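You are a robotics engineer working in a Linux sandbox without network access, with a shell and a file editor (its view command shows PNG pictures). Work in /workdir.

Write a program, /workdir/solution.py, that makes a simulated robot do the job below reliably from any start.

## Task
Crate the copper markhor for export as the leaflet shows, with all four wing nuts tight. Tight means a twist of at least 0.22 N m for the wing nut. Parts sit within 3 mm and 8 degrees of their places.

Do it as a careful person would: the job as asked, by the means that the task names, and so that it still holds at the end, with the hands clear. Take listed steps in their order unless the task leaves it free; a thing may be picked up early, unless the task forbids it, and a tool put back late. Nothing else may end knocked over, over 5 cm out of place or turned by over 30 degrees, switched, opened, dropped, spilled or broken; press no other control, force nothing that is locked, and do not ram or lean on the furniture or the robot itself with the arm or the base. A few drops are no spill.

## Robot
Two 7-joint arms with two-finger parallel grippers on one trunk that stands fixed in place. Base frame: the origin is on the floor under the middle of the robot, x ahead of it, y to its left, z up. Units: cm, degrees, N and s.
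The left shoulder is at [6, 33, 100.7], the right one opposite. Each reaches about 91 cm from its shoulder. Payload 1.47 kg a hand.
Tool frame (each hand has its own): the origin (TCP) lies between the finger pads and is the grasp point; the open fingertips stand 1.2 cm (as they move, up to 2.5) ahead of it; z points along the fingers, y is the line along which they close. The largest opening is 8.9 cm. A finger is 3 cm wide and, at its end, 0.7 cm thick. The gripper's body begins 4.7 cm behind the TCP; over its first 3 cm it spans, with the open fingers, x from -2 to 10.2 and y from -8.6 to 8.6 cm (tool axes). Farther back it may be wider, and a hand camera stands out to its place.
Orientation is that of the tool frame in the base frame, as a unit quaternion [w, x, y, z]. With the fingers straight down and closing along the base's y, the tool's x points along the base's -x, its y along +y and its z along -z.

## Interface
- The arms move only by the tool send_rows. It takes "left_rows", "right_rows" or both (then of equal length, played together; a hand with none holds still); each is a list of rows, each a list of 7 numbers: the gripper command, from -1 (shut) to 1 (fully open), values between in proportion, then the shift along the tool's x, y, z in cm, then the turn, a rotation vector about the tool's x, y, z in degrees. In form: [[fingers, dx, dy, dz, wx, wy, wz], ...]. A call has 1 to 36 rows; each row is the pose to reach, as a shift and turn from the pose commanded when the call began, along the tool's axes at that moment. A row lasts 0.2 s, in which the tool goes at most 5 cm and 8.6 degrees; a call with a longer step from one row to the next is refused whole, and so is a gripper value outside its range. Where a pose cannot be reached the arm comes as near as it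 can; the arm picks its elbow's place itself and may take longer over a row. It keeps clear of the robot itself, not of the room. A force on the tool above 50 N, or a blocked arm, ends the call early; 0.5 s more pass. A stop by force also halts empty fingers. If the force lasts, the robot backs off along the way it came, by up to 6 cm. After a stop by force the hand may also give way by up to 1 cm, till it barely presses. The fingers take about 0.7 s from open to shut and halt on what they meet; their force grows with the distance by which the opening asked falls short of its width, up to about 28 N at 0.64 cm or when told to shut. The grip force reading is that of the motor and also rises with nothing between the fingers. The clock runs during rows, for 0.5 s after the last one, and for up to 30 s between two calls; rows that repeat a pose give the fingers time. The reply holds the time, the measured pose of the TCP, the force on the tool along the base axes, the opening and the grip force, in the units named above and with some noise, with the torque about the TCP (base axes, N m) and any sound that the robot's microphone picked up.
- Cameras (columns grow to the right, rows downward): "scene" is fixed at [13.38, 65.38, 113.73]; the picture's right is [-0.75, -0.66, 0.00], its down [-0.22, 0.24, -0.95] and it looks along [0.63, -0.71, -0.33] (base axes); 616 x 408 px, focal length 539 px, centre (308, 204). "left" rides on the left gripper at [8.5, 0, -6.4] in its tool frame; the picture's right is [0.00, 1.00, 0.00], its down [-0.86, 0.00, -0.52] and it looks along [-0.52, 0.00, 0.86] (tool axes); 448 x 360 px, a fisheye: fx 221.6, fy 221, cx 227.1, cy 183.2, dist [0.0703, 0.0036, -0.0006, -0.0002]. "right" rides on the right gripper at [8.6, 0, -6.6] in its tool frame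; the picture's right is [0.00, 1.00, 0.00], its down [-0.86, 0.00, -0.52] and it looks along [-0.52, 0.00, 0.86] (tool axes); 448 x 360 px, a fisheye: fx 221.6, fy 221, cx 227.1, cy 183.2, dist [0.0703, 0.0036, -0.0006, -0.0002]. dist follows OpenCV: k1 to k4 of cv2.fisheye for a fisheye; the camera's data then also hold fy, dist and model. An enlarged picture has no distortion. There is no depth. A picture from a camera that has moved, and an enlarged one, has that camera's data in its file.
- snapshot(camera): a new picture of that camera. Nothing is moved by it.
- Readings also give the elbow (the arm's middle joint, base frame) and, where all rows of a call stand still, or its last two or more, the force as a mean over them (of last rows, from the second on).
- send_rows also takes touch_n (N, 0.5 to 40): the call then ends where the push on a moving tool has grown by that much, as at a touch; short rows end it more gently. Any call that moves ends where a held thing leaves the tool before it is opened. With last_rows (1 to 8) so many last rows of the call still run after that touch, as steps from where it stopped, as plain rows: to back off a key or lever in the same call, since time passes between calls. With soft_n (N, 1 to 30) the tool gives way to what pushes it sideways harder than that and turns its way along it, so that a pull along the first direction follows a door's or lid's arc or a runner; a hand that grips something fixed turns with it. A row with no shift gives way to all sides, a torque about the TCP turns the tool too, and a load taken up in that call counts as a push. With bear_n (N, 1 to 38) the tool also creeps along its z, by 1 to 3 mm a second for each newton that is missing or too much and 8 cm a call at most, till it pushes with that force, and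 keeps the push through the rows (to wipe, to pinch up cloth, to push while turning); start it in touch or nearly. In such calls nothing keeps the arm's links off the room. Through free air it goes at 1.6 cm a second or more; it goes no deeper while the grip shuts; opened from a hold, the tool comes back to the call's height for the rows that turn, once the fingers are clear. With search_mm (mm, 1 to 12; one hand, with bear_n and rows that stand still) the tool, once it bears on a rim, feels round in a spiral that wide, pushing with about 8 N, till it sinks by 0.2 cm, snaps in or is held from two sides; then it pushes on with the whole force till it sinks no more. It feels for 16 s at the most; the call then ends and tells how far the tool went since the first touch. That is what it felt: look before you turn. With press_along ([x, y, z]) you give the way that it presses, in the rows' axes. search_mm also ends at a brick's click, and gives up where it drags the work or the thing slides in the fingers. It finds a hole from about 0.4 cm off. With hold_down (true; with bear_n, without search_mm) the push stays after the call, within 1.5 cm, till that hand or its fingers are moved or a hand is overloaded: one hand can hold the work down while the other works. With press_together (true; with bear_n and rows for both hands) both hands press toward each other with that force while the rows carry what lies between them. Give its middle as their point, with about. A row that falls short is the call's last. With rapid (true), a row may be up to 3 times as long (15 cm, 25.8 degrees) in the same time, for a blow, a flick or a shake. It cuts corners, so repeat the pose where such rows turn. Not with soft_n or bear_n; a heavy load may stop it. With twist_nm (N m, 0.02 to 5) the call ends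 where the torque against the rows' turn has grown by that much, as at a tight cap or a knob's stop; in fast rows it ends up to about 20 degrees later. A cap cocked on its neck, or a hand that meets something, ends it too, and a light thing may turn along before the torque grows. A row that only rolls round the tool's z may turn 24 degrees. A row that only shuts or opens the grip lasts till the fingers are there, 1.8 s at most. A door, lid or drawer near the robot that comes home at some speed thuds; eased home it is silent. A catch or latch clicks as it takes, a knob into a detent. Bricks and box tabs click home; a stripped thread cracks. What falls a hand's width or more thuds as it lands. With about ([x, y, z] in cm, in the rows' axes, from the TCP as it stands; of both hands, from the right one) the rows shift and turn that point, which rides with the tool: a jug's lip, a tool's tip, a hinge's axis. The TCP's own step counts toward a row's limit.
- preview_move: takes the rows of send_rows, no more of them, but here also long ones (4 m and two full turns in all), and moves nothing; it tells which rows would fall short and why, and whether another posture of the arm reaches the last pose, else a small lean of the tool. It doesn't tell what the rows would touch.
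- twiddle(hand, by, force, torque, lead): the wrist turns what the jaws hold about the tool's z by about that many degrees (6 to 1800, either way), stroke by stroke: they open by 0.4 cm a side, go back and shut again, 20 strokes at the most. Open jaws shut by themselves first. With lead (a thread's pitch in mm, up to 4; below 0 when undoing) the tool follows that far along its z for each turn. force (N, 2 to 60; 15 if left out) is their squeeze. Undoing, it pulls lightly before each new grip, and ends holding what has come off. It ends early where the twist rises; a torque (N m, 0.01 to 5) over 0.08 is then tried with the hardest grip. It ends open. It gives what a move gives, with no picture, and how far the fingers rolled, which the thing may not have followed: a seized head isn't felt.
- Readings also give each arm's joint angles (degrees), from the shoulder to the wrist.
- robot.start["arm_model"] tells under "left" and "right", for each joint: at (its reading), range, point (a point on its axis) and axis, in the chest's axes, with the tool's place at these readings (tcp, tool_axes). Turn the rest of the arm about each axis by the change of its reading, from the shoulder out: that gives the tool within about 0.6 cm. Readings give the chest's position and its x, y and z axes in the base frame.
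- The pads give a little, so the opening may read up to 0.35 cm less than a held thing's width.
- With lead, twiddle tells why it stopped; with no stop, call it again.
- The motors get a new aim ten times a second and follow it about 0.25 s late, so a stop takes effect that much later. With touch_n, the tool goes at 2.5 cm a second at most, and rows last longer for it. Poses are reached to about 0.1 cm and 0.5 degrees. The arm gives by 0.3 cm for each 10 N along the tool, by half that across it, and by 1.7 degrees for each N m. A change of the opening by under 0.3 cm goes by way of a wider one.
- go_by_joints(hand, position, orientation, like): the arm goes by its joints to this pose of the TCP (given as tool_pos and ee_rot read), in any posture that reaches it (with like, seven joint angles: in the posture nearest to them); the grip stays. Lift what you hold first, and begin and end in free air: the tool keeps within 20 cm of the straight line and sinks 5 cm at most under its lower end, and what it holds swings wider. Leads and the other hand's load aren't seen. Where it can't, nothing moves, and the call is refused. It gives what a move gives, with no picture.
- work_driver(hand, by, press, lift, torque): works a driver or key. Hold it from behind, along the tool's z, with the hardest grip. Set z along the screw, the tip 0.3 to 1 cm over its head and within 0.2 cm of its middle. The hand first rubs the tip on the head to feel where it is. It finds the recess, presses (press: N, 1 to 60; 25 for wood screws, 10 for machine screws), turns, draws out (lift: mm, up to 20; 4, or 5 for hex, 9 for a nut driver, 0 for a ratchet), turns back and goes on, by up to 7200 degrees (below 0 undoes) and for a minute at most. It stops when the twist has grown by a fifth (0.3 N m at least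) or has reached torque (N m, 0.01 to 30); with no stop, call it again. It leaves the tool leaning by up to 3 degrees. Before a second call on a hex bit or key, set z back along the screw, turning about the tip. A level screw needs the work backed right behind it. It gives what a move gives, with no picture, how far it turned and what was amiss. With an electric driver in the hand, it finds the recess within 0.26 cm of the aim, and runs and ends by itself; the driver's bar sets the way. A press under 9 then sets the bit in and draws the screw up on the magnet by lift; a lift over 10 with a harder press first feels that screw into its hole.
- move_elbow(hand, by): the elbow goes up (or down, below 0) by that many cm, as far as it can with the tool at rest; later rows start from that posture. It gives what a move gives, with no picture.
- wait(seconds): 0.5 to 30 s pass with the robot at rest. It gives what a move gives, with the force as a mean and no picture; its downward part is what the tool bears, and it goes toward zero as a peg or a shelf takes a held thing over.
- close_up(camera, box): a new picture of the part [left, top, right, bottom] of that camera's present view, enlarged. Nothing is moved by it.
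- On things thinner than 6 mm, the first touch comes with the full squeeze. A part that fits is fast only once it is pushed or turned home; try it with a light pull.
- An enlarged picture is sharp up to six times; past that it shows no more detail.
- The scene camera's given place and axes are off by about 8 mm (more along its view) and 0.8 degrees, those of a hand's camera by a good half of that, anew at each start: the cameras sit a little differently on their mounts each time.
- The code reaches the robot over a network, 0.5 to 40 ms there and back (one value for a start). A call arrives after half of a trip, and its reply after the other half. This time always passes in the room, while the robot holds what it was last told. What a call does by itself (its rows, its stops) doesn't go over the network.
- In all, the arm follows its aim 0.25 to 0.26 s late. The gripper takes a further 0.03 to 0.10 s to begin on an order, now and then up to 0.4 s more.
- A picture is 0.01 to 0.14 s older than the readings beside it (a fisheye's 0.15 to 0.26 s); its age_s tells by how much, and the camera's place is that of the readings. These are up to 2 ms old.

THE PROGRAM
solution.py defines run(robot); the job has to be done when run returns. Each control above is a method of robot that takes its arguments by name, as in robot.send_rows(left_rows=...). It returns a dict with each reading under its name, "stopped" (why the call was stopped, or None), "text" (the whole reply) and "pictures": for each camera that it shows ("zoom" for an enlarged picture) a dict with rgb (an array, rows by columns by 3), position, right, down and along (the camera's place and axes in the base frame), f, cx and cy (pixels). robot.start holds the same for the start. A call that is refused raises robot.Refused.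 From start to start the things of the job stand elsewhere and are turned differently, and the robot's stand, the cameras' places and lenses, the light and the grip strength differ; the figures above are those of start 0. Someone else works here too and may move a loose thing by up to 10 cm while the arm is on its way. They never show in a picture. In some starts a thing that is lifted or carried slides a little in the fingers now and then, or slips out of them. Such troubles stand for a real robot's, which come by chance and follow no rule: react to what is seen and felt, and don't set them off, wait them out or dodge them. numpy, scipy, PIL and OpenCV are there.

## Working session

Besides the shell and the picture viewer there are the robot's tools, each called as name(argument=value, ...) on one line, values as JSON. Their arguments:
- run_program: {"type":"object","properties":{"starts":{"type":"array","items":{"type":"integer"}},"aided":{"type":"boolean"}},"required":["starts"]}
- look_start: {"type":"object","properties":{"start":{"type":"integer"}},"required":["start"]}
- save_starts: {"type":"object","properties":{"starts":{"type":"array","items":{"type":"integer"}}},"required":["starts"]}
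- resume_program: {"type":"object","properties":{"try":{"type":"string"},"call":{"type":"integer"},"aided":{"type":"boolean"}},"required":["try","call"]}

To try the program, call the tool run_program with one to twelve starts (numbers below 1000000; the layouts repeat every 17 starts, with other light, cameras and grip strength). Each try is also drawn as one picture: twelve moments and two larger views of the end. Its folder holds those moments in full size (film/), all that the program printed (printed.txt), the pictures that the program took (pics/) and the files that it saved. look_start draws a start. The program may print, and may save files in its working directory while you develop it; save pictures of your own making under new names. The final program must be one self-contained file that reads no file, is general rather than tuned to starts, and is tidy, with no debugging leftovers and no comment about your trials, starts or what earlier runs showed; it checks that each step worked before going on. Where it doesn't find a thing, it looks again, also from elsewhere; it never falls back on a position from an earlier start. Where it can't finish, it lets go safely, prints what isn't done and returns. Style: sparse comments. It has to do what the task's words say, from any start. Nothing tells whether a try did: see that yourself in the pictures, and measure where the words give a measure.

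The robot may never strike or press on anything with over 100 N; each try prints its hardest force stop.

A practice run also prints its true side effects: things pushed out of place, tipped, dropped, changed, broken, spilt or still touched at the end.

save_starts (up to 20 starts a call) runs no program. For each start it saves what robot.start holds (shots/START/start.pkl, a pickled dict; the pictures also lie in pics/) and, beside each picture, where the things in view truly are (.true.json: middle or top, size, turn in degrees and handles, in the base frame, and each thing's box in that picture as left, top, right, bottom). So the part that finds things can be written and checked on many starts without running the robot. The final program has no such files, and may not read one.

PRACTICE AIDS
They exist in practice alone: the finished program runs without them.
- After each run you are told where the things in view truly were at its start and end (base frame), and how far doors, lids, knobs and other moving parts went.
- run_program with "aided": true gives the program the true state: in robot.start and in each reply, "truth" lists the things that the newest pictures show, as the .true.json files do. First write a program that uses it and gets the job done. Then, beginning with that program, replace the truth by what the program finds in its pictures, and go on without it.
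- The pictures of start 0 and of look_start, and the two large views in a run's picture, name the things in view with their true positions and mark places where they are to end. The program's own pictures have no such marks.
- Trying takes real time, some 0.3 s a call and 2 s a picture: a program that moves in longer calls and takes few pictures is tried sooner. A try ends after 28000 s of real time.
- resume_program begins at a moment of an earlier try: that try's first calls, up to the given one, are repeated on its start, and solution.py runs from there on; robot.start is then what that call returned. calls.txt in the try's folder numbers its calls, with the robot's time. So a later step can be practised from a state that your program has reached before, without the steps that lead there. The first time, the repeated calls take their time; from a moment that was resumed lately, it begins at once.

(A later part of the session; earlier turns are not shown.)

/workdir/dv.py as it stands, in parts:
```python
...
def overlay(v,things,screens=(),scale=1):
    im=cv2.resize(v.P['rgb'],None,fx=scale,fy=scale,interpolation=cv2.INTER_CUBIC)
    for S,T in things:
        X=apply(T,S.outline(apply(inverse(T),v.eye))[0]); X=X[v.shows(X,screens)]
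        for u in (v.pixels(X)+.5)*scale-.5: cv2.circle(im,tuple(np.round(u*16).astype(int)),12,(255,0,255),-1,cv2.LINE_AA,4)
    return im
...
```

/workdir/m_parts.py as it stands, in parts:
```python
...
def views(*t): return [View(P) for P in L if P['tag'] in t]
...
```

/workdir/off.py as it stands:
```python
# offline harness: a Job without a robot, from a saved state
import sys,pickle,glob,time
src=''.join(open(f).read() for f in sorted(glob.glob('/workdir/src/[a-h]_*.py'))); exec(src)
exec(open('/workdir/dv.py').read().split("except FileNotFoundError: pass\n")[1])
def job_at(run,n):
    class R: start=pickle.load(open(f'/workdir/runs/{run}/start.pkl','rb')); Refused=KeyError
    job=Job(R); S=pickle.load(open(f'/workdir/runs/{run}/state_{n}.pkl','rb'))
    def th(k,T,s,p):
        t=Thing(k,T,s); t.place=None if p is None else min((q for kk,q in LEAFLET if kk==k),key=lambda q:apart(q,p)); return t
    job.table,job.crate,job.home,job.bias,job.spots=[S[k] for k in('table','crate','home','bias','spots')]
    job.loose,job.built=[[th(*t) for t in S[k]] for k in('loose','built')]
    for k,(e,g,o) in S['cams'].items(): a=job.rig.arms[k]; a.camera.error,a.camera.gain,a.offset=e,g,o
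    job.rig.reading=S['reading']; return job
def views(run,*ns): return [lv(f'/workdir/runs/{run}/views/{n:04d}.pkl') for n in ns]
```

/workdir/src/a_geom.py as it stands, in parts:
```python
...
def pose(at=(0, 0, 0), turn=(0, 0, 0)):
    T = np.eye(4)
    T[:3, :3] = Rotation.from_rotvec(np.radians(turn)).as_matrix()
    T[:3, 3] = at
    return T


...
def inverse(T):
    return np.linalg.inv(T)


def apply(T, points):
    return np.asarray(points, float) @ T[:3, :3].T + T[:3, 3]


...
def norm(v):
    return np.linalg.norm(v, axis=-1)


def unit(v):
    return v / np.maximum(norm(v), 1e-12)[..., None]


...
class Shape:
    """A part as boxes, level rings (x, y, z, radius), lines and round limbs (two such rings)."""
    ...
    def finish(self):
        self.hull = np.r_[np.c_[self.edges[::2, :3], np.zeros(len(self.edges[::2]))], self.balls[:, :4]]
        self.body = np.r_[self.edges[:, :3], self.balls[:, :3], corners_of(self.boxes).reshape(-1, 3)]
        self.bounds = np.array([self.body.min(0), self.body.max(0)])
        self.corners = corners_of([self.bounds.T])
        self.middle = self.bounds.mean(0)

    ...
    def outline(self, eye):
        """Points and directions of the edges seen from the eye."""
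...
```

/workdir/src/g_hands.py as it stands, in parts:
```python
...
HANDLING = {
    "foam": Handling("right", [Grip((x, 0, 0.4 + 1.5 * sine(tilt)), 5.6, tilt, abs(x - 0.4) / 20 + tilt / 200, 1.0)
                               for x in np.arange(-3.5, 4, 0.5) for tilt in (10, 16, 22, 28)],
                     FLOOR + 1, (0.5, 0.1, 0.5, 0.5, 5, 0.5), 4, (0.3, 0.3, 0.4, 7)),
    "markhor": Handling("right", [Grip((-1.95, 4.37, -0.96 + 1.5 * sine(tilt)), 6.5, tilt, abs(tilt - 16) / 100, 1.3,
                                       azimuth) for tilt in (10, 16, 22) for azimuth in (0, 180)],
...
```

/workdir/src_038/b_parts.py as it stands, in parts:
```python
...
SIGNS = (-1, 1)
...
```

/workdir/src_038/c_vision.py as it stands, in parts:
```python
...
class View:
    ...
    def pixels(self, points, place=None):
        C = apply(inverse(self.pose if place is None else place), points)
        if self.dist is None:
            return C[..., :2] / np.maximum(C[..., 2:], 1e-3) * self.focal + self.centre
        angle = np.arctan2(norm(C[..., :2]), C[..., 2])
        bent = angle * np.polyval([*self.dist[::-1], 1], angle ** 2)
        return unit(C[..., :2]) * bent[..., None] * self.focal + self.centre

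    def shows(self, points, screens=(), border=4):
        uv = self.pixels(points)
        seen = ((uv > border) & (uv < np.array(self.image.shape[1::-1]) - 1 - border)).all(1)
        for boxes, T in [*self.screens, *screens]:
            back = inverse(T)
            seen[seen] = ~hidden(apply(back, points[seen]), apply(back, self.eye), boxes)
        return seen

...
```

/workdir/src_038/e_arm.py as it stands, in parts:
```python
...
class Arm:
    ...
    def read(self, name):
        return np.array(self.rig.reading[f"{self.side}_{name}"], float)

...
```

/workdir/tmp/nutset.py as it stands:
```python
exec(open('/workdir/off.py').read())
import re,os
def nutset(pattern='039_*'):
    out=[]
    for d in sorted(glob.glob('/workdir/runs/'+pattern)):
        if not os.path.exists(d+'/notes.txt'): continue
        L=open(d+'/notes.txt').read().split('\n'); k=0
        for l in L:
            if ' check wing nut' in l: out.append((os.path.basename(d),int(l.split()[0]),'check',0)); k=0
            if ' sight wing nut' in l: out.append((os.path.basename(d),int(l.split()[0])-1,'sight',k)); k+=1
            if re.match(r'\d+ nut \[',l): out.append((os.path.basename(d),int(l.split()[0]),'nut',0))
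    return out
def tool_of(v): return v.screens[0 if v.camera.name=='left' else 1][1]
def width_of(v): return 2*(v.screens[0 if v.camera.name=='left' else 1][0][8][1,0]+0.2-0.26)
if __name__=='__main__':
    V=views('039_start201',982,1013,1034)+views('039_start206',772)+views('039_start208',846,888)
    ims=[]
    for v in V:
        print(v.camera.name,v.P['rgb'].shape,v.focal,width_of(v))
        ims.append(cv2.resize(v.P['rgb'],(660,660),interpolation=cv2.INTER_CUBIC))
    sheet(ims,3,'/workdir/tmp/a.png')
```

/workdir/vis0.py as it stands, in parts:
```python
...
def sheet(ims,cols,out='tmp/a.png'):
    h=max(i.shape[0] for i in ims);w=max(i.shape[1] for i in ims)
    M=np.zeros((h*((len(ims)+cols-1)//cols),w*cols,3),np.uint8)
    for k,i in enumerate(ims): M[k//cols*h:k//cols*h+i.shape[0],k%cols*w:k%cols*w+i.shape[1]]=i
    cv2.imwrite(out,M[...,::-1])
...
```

View /workdir/tmp/a.png

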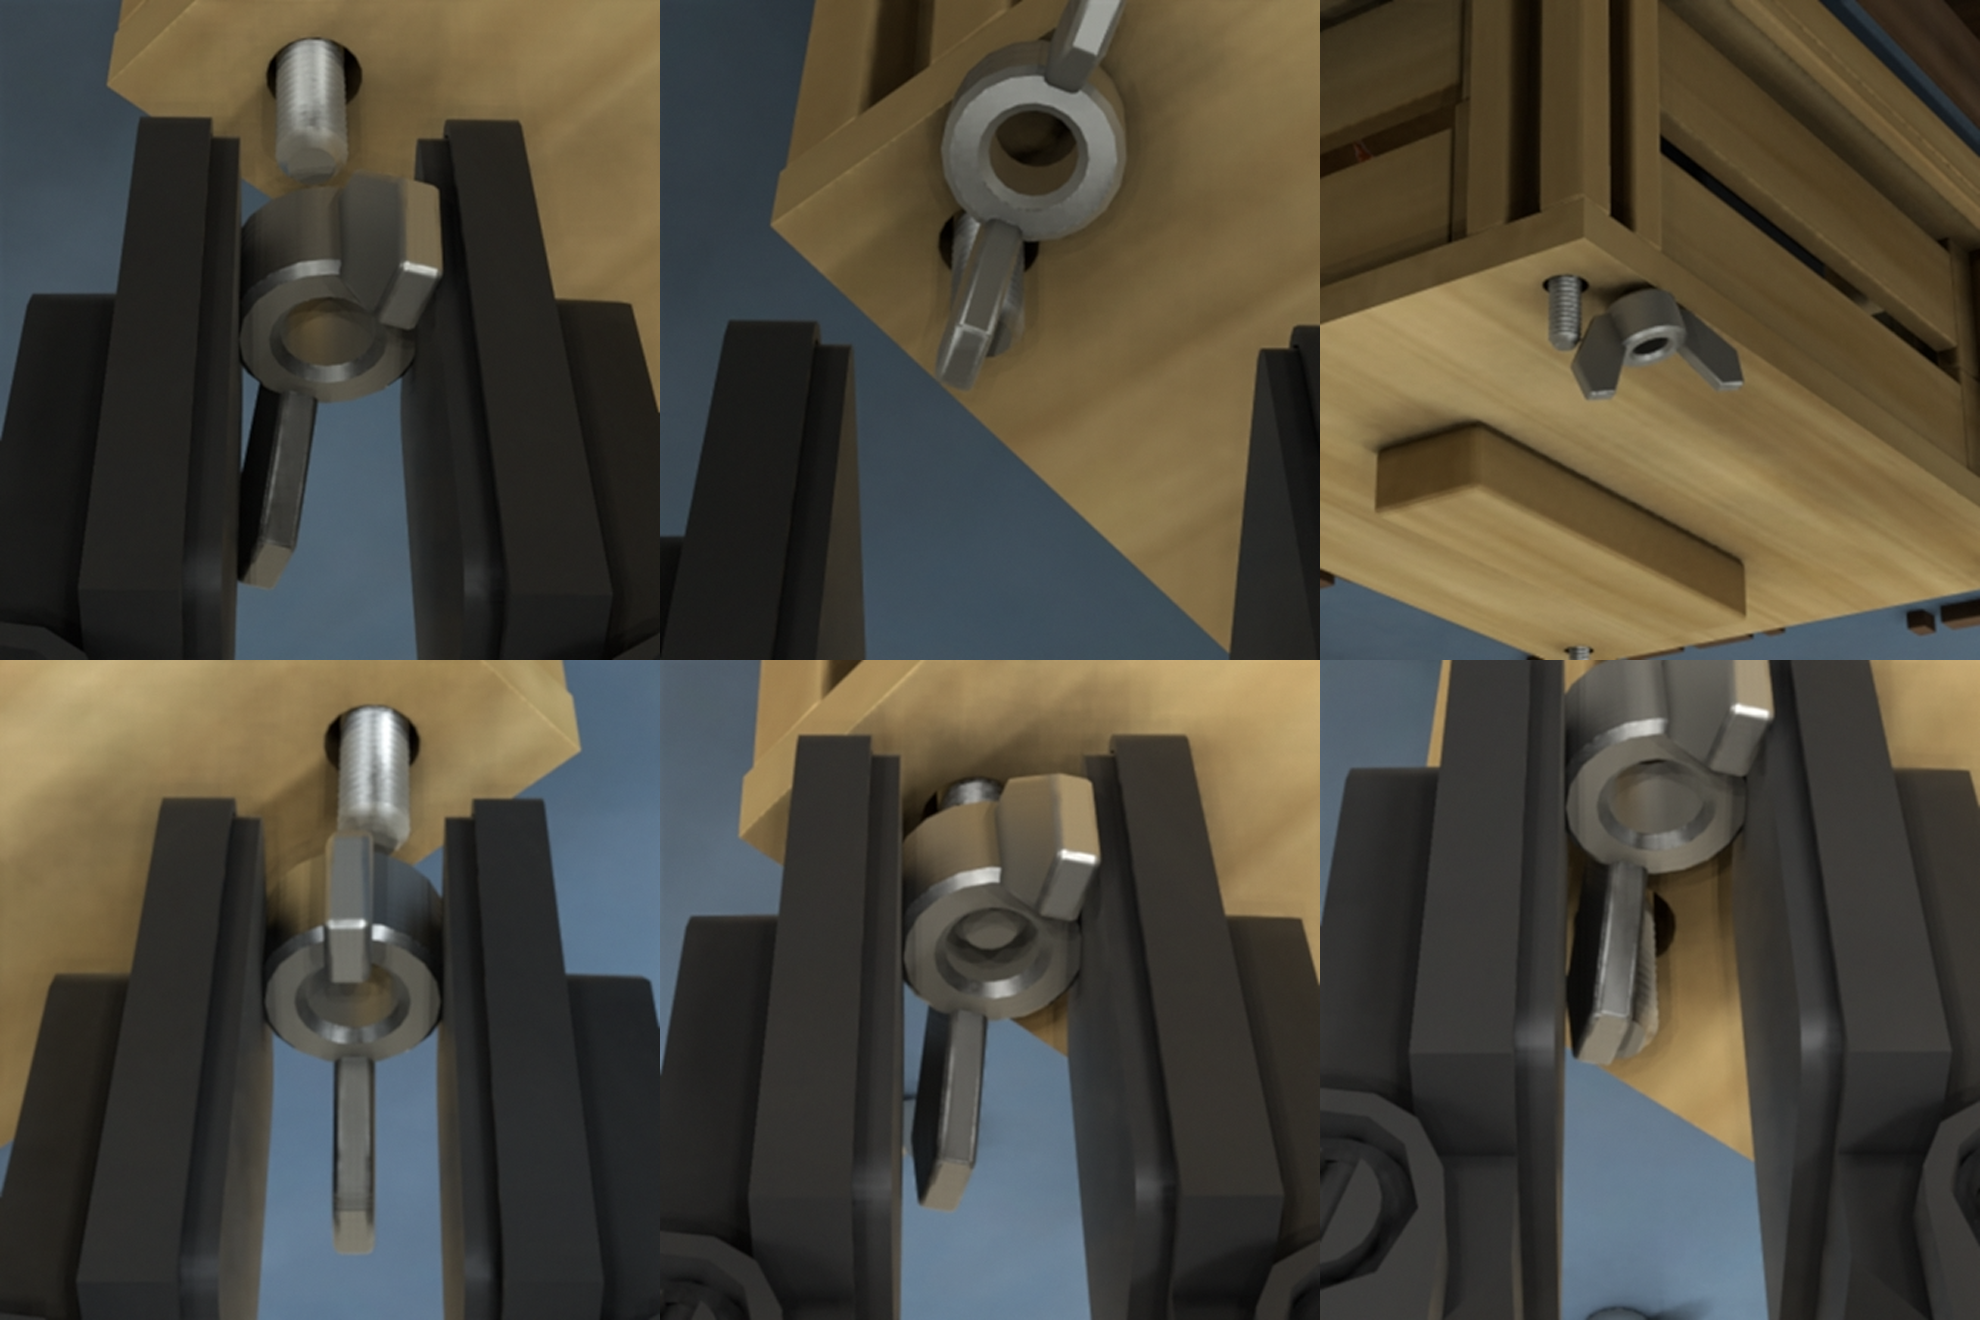

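```bash
cd /workdir; nproc; sed -n 30,116p src/a_geom.py; cat > tmp/nut2.py <<'E'
import os; os.environ['OMP_NUM_THREADS']='1'; os.environ['OPENBLAS_NUM_THREADS']='1'
__n=__name__; __name__='x'
exec(open('/workdir/tmp/nutset.py').read()); __name__=__n
cv2.setNumThreads(1)
P0=dict(top=0.86,ro=0.62,ri=0.42,rb=0.33,zb=0.77,h=0.14,x0=.95,z0=.08,x1=1.68,z1=1.1,x2=1.58,z2=1.76,x3=1.15,x4=.7,z4=.93)
def nut2(p):
    wing=(p['x0'],p['z0']),(p['x1'],p['z1']),(p['x2'],p['z2']),(p['x3'],p['z2']),(p['x4'],p['z4']); h=p['h']
    lines=[((i*xa,j*h,za),(i*xb,j*h,zb)) for i in SIGNS for j in SIGNS for (xa,za),(xb,zb) in zip(wing,wing[1:])]
    plates = [[i * a, i * b, -0.11, 0.11, low, high] for i in SIGNS
              for a, b, low, high in ((0.6, 1.1, 0.35, 0.85), (0.9, 1.4, 0.75, 1.25), (1.15, 1.55, 1.0, 1.66))]
    rows=[]
    for k,(a,b) in enumerate(lines):
        n=(5,4,3,5)[k%4]; rows+=[[*(np.array(a)+np.subtract(b,a)*(i+.5)/n),*unit(np.subtract(b,a)),0,0,.02] for i in range(n)]
    for i in SIGNS:
        for x in p['x2'],p['x3']: rows+=[[i*x,y,p['z2'],0,1,0,0,0,.02] for y in np.linspace(-.09,.09,5)]
    for z,r in (p['top'],p['ro']),(p['top'],p['ri']),(p['zb'],p['rb']):
        rows+=[[r*np.cos(a),r*np.sin(a),z,-np.sin(a),np.cos(a),0,0,0,.02] for a in np.linspace(0,2*np.pi,24,endpoint=False)]
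    S=Shape(cover=[[-0.45, 0.45, -0.45, 0.45, 0, 0.7], *plates]); S.edges=np.array(rows); S.finish(); return S
def grads(v,blur):
    im=cv2.GaussianBlur(v.image*v.camera.gain,(0,0),blur)
    return [cv2.Sobel(im,-1,1-k,k)/8*blur for k in(0,1)]
def score(v,G,T,x,local,ways):
    R=Rotation.from_rotvec(np.radians(x[:,3:])).as_matrix()
    uv,uw=(v.pixels(apply(T,p@R.transpose(0,2,1)+x[:,None,:3])).astype(np.float32) for p in(local,local+.01*ways))
    t=unit(uw-uv); gx,gy=(cv2.remap(g,uv[...,0],uv[...,1],cv2.INTER_LINEAR) for g in G)
    a,b=norm(gx*t[...,1:]-gy*t[...,:1]),norm(gx*t[...,:1]+gy*t[...,1:])
    return (np.maximum(a-b,0)/(a+b+2)).mean(1)
def vis(S,T,v):
    local,ways=S.outline(apply(inverse(T),v.eye)); k=v.shows(apply(T,local)); return local[k],ways[k]
def trace(S,T,v,slack,prior=0.01,n=2000):
    dice=np.random.default_rng(0); x=np.zeros((1,6)); slack=np.array(slack,float)
    for spread,blur in (1,4),(.4,3),(.2,2),(.1,1.5),(.04,1.2):
        local,ways=vis(S,T@pose(x[0,:3],x[0,3:]),v)
        x=np.r_[x,x[dice.integers(len(x),size=n)]+dice.normal(0,spread*slack,(n,6))]
        s=score(v,grads(v,blur),T,x,local,ways)
        o=np.argsort(prior*((x/(slack+1e-6))**2).sum(1)-s)[:40]; x,s=x[o],s[o]
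    return T@pose(x[0,:3],x[0,3:]),s[0],x[0]
HOLD=HANDLING['wing nut'].grips[0].hold
def held():
    out=[]
    for run,n,kind,k in nutset():
        if kind=='sight':
            v,=views(run,n)
            if width_of(v)<1.6: out.append((run,n,k))
    return out
def one(a):
    run,n,k=a; v,=views(run,n); S=nut2(P0); T0=tool_of(v)@inverse(HOLD)
    t=time.time(); T,s,x=trace(S,T0,v,(.3,.1,.12,.7,2,10))
    return s,x,time.time()-t,overlay(v,[(S,T)])
if __name__=='__main__':
    from multiprocessing import Pool
    H=held(); R=Pool(8).map(one,H)
    for a,(s,x,t,_) in zip(H,R): print(a[0][-3:],*a[1:],'%.2f'%s,x,'%.1f'%t)
    pickle.dump((H,[r[:2] for r in R]),open('/workdir/tmp/held.pkl','wb'))
    sheet([r[3] for a,r in zip(H,R) if a[0][-3:] in('201','206','208')][:32],8,'/workdir/tmp/a.png',.55)
E
python3 tmp/nut2.py
```

```text
2
    return T


def flat(x=0, y=0, z=0, yaw=0):
    return pose((x, y, z), (0, 0, yaw))


def pointing(azimuth, tilt=0, lean=0):
    """Fingers down, camera toward the azimuth; tilted toward the camera and leant along the jaws."""
    return flat(yaw=azimuth) @ pose(turn=(0, -tilt, 0)) @ pose(turn=(180 + lean, 0, 0))


def inverse(T):
    return np.linalg.inv(T)


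def apply(T, points):
    return np.asarray(points, float) @ T[:3, :3].T + T[:3, 3]


def moved(T, by):
    return pose(by) @ T


def lifted(T, dz):
    return moved(T, (0, 0, dz))


def turn_of(T):
    return np.degrees(Rotation.from_matrix(T[:3, :3]).as_rotvec())


def yaw_of(T):
    return np.degrees(np.arctan2(T[1, 0], T[0, 0]))


def tilt_of(T):
    return np.degrees(np.arccos(np.clip(T[2, 2], -1, 1)))


def wrap(angle, period=360):
    return (angle + period / 2) % period - period / 2


def sine(angle):
    return np.sin(np.radians(angle))


def norm(v):
    return np.linalg.norm(v, axis=-1)


def unit(v):
    return v / np.maximum(norm(v), 1e-12)[..., None]


def apart(A, B):
    return norm(A[:3, 3] - B[:3, 3])


def as_boxes(rows):
    return np.sort(np.array(rows, float).reshape(-1, 3, 2), axis=2)


def corners_of(boxes):
    return np.array([corner for box in boxes for corner in itertools.product(*box)])


def depth_in(points, boxes):
    """How deep each point lies in the boxes; negative outside."""
    if not len(boxes):
        return np.full(len(points), -99.0)
    out = np.maximum(boxes[None, :, :, 0] - points[:, None], points[:, None] - boxes[None, :, :, 1])
    return -(norm(np.maximum(out, 0)) + np.minimum(out.max(2), 0)).min(1)


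def hidden(points, eye, boxes):
    """Whether the boxes stand between each point and the eye."""
    way = eye - points
    way = np.where(abs(way) < 1e-9, 1e-9, way)
    enter, leave = 0, 1
    for k in range(3):
        a, b = ((boxes[:, k, end] - points[:, k, None]) / way[:, k, None] for end in (0, 1))
        enter, leave = np.maximum(enter, np.minimum(a, b)), np.minimum(leave, np.maximum(a, b))
    return (leave > enter).any(1)


200 662 0 0.55 [-0.18  0.02 -0.1   0.25 -0.87 -0.35] 1.9
200 668 1 0.57 [-0.14  0.05 -0.04 -0.04 -0.79  1.32] 1.9
200 698 0 0.56 [-0.01  0.04  0.09  0.04 -0.49  0.2 ] 1.5
200 710 1 0.54 [-0.12  0.03  0.02 -0.14 -0.27 -1.51] 1.5
200 740 0 0.56 [-0.16  0.07  0.07  0.13 -0.57  1.37] 1.9
200 750 1 0.58 [-0.15  0.06  0.1   0.17 -0.89  1.52] 1.9
200 782 0 0.54 [ 0.04  0.04  0.03 -0.24 -0.92  0.05] 1.5
200 792 1 0.57 [ 0.02  0.06  0.01  0.47 -0.73 -1.5 ] 1.5
201 982 0 0.53 [ -0.05  -0.06   0.11  -0.01  -0.05 -17.73] 1.7
201 991 1 0.55 [ -0.05  -0.04   0.09   0.1   -0.19 -17.57] 1.8
201 997 2 0.51 [ -0.05  -0.08   0.05   0.09  -0.35 -17.75] 1.4
201 1007 3 0.52 [ -0.05  -0.11   0.03   0.14   0.09 -17.74] 1.2
201 1087 0 0.59 [-0.1  -0.03 -0.05 -0.11 -0.05  0.59] 1.3
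201 1097 1 0.57 [-0.2  -0.05 -0.02 -0.18 -0.17 -2.95] 1.6
201 1127 0 0.58 [-0.09 -0.05  0.03 -0.15 -0.64 -1.58] 1.5
201 1133 1 0.60 [-0.16 -0.03  0.03  0.17 -0.42 -1.65] 1.5
201 1162 0 0.57 [ 0.03 -0.06  0.08  0.41 -0.31  0.49] 2.0
201 1169 1 0.59 [-0.03 -0.06  0.03  0.45 -0.29  2.07] 1.8
202 727 0 0.56 [-0.16 -0.06  0.01 -0.02 -0.37  1.86] 1.4
202 739 1 0.58 [-0.12 -0.04  0.02 -0.14 -1.29  0.11] 1.3
202 769 0 0.56 [-0.11 -0.03 -0.01 -0.11 -0.64 -0.18] 1.9
202 775 1 0.61 [-0.21  0.01 -0.03  0.04 -0.22  0.06] 1.8
202 805 0 0.56 [-0.29 -0.   -0.01  0.25  0.05 -0.72] 1.4
202 812 1 0.57 [-0.33  0.    0.02  0.16  0.32 -0.96] 1.3
202 882 0 0.54 [-0.19 -0.01 -0.08 -0.3  -0.44 -0.4 ] 1.8
202 889 1 0.54 [-0.16 -0.02 -0.01  0.03 -0.55 -0.26] 1.7
203 706 0 0.57 [-0.09 -0.03  0.06  0.3  -0.56  1.05] 1.3
203 714 1 0.60 [-0.09 -0.01  0.06 -0.22 -0.22  0.55] 1.2
203 743 0 0.58 [-0.15 -0.01  0.    0.27 -0.03  0.46] 2.0
203 755 1 0.62 [-0.12 -0.02  0.    0.   -0.74  0.61] 1.8
203 821 0 0.54 [-0.03 -0.01 -0.05 -0.09 -1.08  0.52] 1.5
203 831 1 0.60 [-0.15 -0.   -0.16 -0.16 -0.6   0.3 ] 1.4
203 861 0 0.58 [-0.02  0.02 -0.    0.09 -0.04 -0.42] 1.6
203 869 1 0.62 [-0.01 -0.03  0.05 -0.45  0.06  0.39] 1.6
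204 776 0 0.58 [-0.   -0.02 -0.   -0.15 -0.14 -0.7 ] 1.5
204 783 1 0.60 [ 0.01 -0.01 -0.01  0.09  0.01 -1.34] 1.7
204 816 0 0.57 [-0.1   0.01  0.    0.09 -0.64  1.22] 1.6
204 826 1 0.60 [-0.1   0.01  0.02 -0.25 -0.51  1.15] 1.5
204 856 0 0.59 [-0.05  0.   -0.04 -0.27  0.2   0.89] 1.4
204 863 1 0.62 [-0.07  0.01  0.01  0.23  0.22  0.9 ] 1.7
204 893 0 0.58 [-0.09  0.01 -0.02  0.4   0.18 -1.35] 1.5
204 901 1 0.58 [-0.1   0.02  0.    0.07  1.33 -1.88] 1.6
205 772 0 0.59 [-0.17  0.01  0.01  0.05  0.   -1.27] 1.4
205 782 1 0.59 [-0.17  0.01  0.03 -0.37 -0.37 -2.2 ] 1.6
205 814 0 0.59 [-0.11  0.01  0.02  0.17  0.23  0.76] 1.5
205 821 1 0.61 [-0.17 -0.03 -0.02 -0.05  0.56  0.99] 1.5
205 893 0 0.54 [-0.05  0.03 -0.08  0.02 -0.53 -0.5 ] 1.5
205 905 1 0.55 [-0.15  0.01 -0.15 -0.18 -1.01 -2.77] 1.7
205 935 0 0.58 [-0.01 -0.01 -0.08  0.15 -0.28 -0.07] 1.5
205 945 1 0.61 [-0.05 -0.   -0.14 -0.12 -0.47  0.6 ] 1.6
206 716 0 0.60 [-0.03 -0.06 -0.07 -0.   -1.34  0.51] 1.5
206 727 1 0.61 [-0.04 -0.05 -0.04  0.02 -1.46  0.4 ] 1.7
206 757 0 0.54 [-0.02 -0.05  0.01 -0.2  -0.42  0.95] 1.5
206 766 1 0.58 [-0.07 -0.06  0.01  0.01  1.13  0.66] 1.6
206 772 2 0.54 [-0.1  -0.07  0.03  0.09  1.14  0.48] 1.6
206 780 3 0.55 [-0.01 -0.05  0.05  0.11  1.75 -0.49] 1.8
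206 788 4 0.55 [-0.1  -0.02 -0.01 -0.07  2.35 -0.65] 1.6
206 797 5 0.55 [ 0.01 -0.02  0.04  0.14  1.89  0.93] 1.5
206 805 6 0.57 [ 0.   -0.04  0.08  0.09  1.87  1.15] 1.6
206 816 7 0.58 [-0.01 -0.05  0.06 -0.23  1.95  1.06] 1.7
206 908 0 0.57 [-0.08 -0.03  0.06  0.14 -0.61 -0.1 ] 1.6
206 917 1 0.62 [-0.08 -0.03  0.08 -0.08 -1.18 -0.64] 1.4
206 947 0 0.57 [-0.04 -0.05 -0.03  0.24 -0.96 -1.33] 1.5
206 954 1 0.59 [-0.01 -0.05 -0.03 -0.04 -0.73 -0.73] 1.7
206 1140 0 0.55 [ 0.05 -0.08 -0.08  0.08  0.33 -0.28] 1.6
206 1147 1 0.57 [-0.05 -0.06 -0.14 -0.34 -0.7  -0.23] 1.6
207 746 0 0.60 [-0.05 -0.   -0.   -0.01 -0.97  0.68] 1.7
207 754 1 0.61 [-0.09 -0.02 -0.06 -0.16 -1.08  0.56] 1.7
207 783 0 0.57 [-0.01 -0.06  0.05  0.11 -0.73  1.42] 1.8
207 793 1 0.60 [-0.02 -0.06  0.02 -0.11 -0.94  1.15] 1.8
207 823 0 0.57 [ 0.09 -0.04 -0.    0.08 -0.21  2.09] 1.7
207 829 1 0.60 [ 0.   -0.04 -0.03  0.41  2.27  2.39] 1.7
207 859 0 0.57 [-0.15 -0.05  0.01 -0.26 -0.09 -0.45] 1.7
207 866 1 0.59 [-0.07 -0.05  0.08 -0.08 -0.31 -0.36] 1.7
208 809 0 0.54 [ 0.01 -0.01 -0.09 -0.13 -0.8   0.69] 1.5
208 821 1 0.51 [ 0.01 -0.03 -0.02 -0.16  0.82 -0.61] 1.7
208 827 2 0.48 [ 0.02  0.02 -0.02  0.06  0.72 -0.34] 1.8
208 840 3 0.50 [-0.02  0.02  0.04  0.31 -0.64 -9.36] 1.8
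208 846 4 0.53 [ -0.07   0.02  -0.03   1.13   2.55 -15.46] 1.6
208 857 5 0.51 [ -0.01  -0.01   0.08   0.33   1.87 -16.99] 1.7
208 865 6 0.51 [  0.01  -0.     0.05   0.5    2.1  -17.36] 1.6
208 875 7 0.49 [ -0.02   0.03   0.04   0.55   1.74 -17.1 ] 1.8
208 881 8 0.54 [ -0.11   0.    -0.01   1.03   2.21 -17.29] 1.5
208 888 9 0.52 [ -0.06  -0.     0.     0.39   2.46 -17.82] 1.6
208 952 0 0.54 [-0.02  0.   -0.06 -0.18 -0.8   0.94] 1.7
208 961 1 0.56 [ 0.03 -0.01  0.03 -0.11 -0.83 -2.29] 1.7
208 991 0 0.57 [-0.03 -0.   -0.01 -0.15 -0.36  1.51] 1.6
208 1001 1 0.57 [-0.09  0.03 -0.02 -0.45  0.19  1.11] 1.7
208 1031 0 0.53 [ 0.19  0.01 -0.04 -0.14 -0.69 -1.21] 1.6
208 1041 1 0.53 [ 0.19 -0.01 -0.01  0.06 -0.52 -1.33] 1.7
209 766 0 0.59 [-0.21  0.06  0.05 -0.02 -1.26 -1.43] 1.5
209 774 1 0.57 [-0.18  0.05  0.06  0.19 -1.58 -1.46] 1.6
209 805 0 0.57 [ 0.02  0.04  0.02 -0.38 -0.24  0.01] 1.6
209 816 1 0.57 [ 0.03  0.04  0.04  0.2  -0.98 -1.77] 1.5
209 844 0 0.57 [-0.06  0.05 -0.1   0.01 -0.93  0.43] 1.6
209 851 1 0.59 [-0.01  0.03 -0.07  0.01 -1.06  1.6 ] 1.7
209 881 0 0.58 [-0.08  0.06  0.06  0.12 -0.16 -0.42] 1.3
209 889 1 0.59 [-0.06  0.05  0.07  0.15 -0.35 -0.43] 1.0
210 938 0 0.59 [-0.31  0.   -0.05  0.22 -0.77 -0.87] 0.9
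210 947 1 0.60 [-0.34 -0.04 -0.1   0.16 -0.52 -0.3 ] 0.9
210 977 0 0.58 [-0.17 -0.03  0.03  0.11 -0.06 -0.78] 1.3
210 987 1 0.61 [-0.13 -0.06  0.09 -0.06  0.35 -0.21] 1.0
210 1016 0 0.60 [-0.15 -0.03  0.02 -0.08 -0.3   0.34] 1.0
210 1025 1 0.64 [-0.08 -0.06  0.06  0.22 -0.46  1.21] 0.8
210 1054 0 0.56 [-0.03 -0.03  0.03 -0.03  0.21 -1.35] 1.0
210 1063 1 0.61 [ 0.04 -0.03  0.06 -0.04 -0.08 -2.41] 1.0
211 644 0 0.58 [-0.09  0.    0.03 -0.21 -0.12  0.65] 1.0
211 654 1 0.62 [-0.11 -0.02  0.04  0.   -0.44  0.65] 0.8
211 684 0 0.56 [ 0.19 -0.03 -0.12 -0.02 -1.13  0.48] 1.2
211 696 1 0.58 [ 0.22  0.01 -0.11  0.01 -1.12  0.43] 0.9
211 726 0 0.58 [-0.12  0.01 -0.08  0.04 -0.38 -0.46] 0.9
211 732 1 0.59 [-0.1  -0.04 -0.11 -0.04 -0.67  1.36] 0.8
211 762 0 0.56 [ 0.12  0.   -0.01 -0.03  0.02 -0.72] 1.1
211 771 1 0.57 [ 0.14 -0.04 -0.   -0.04 -0.36  0.64] 1.1
```

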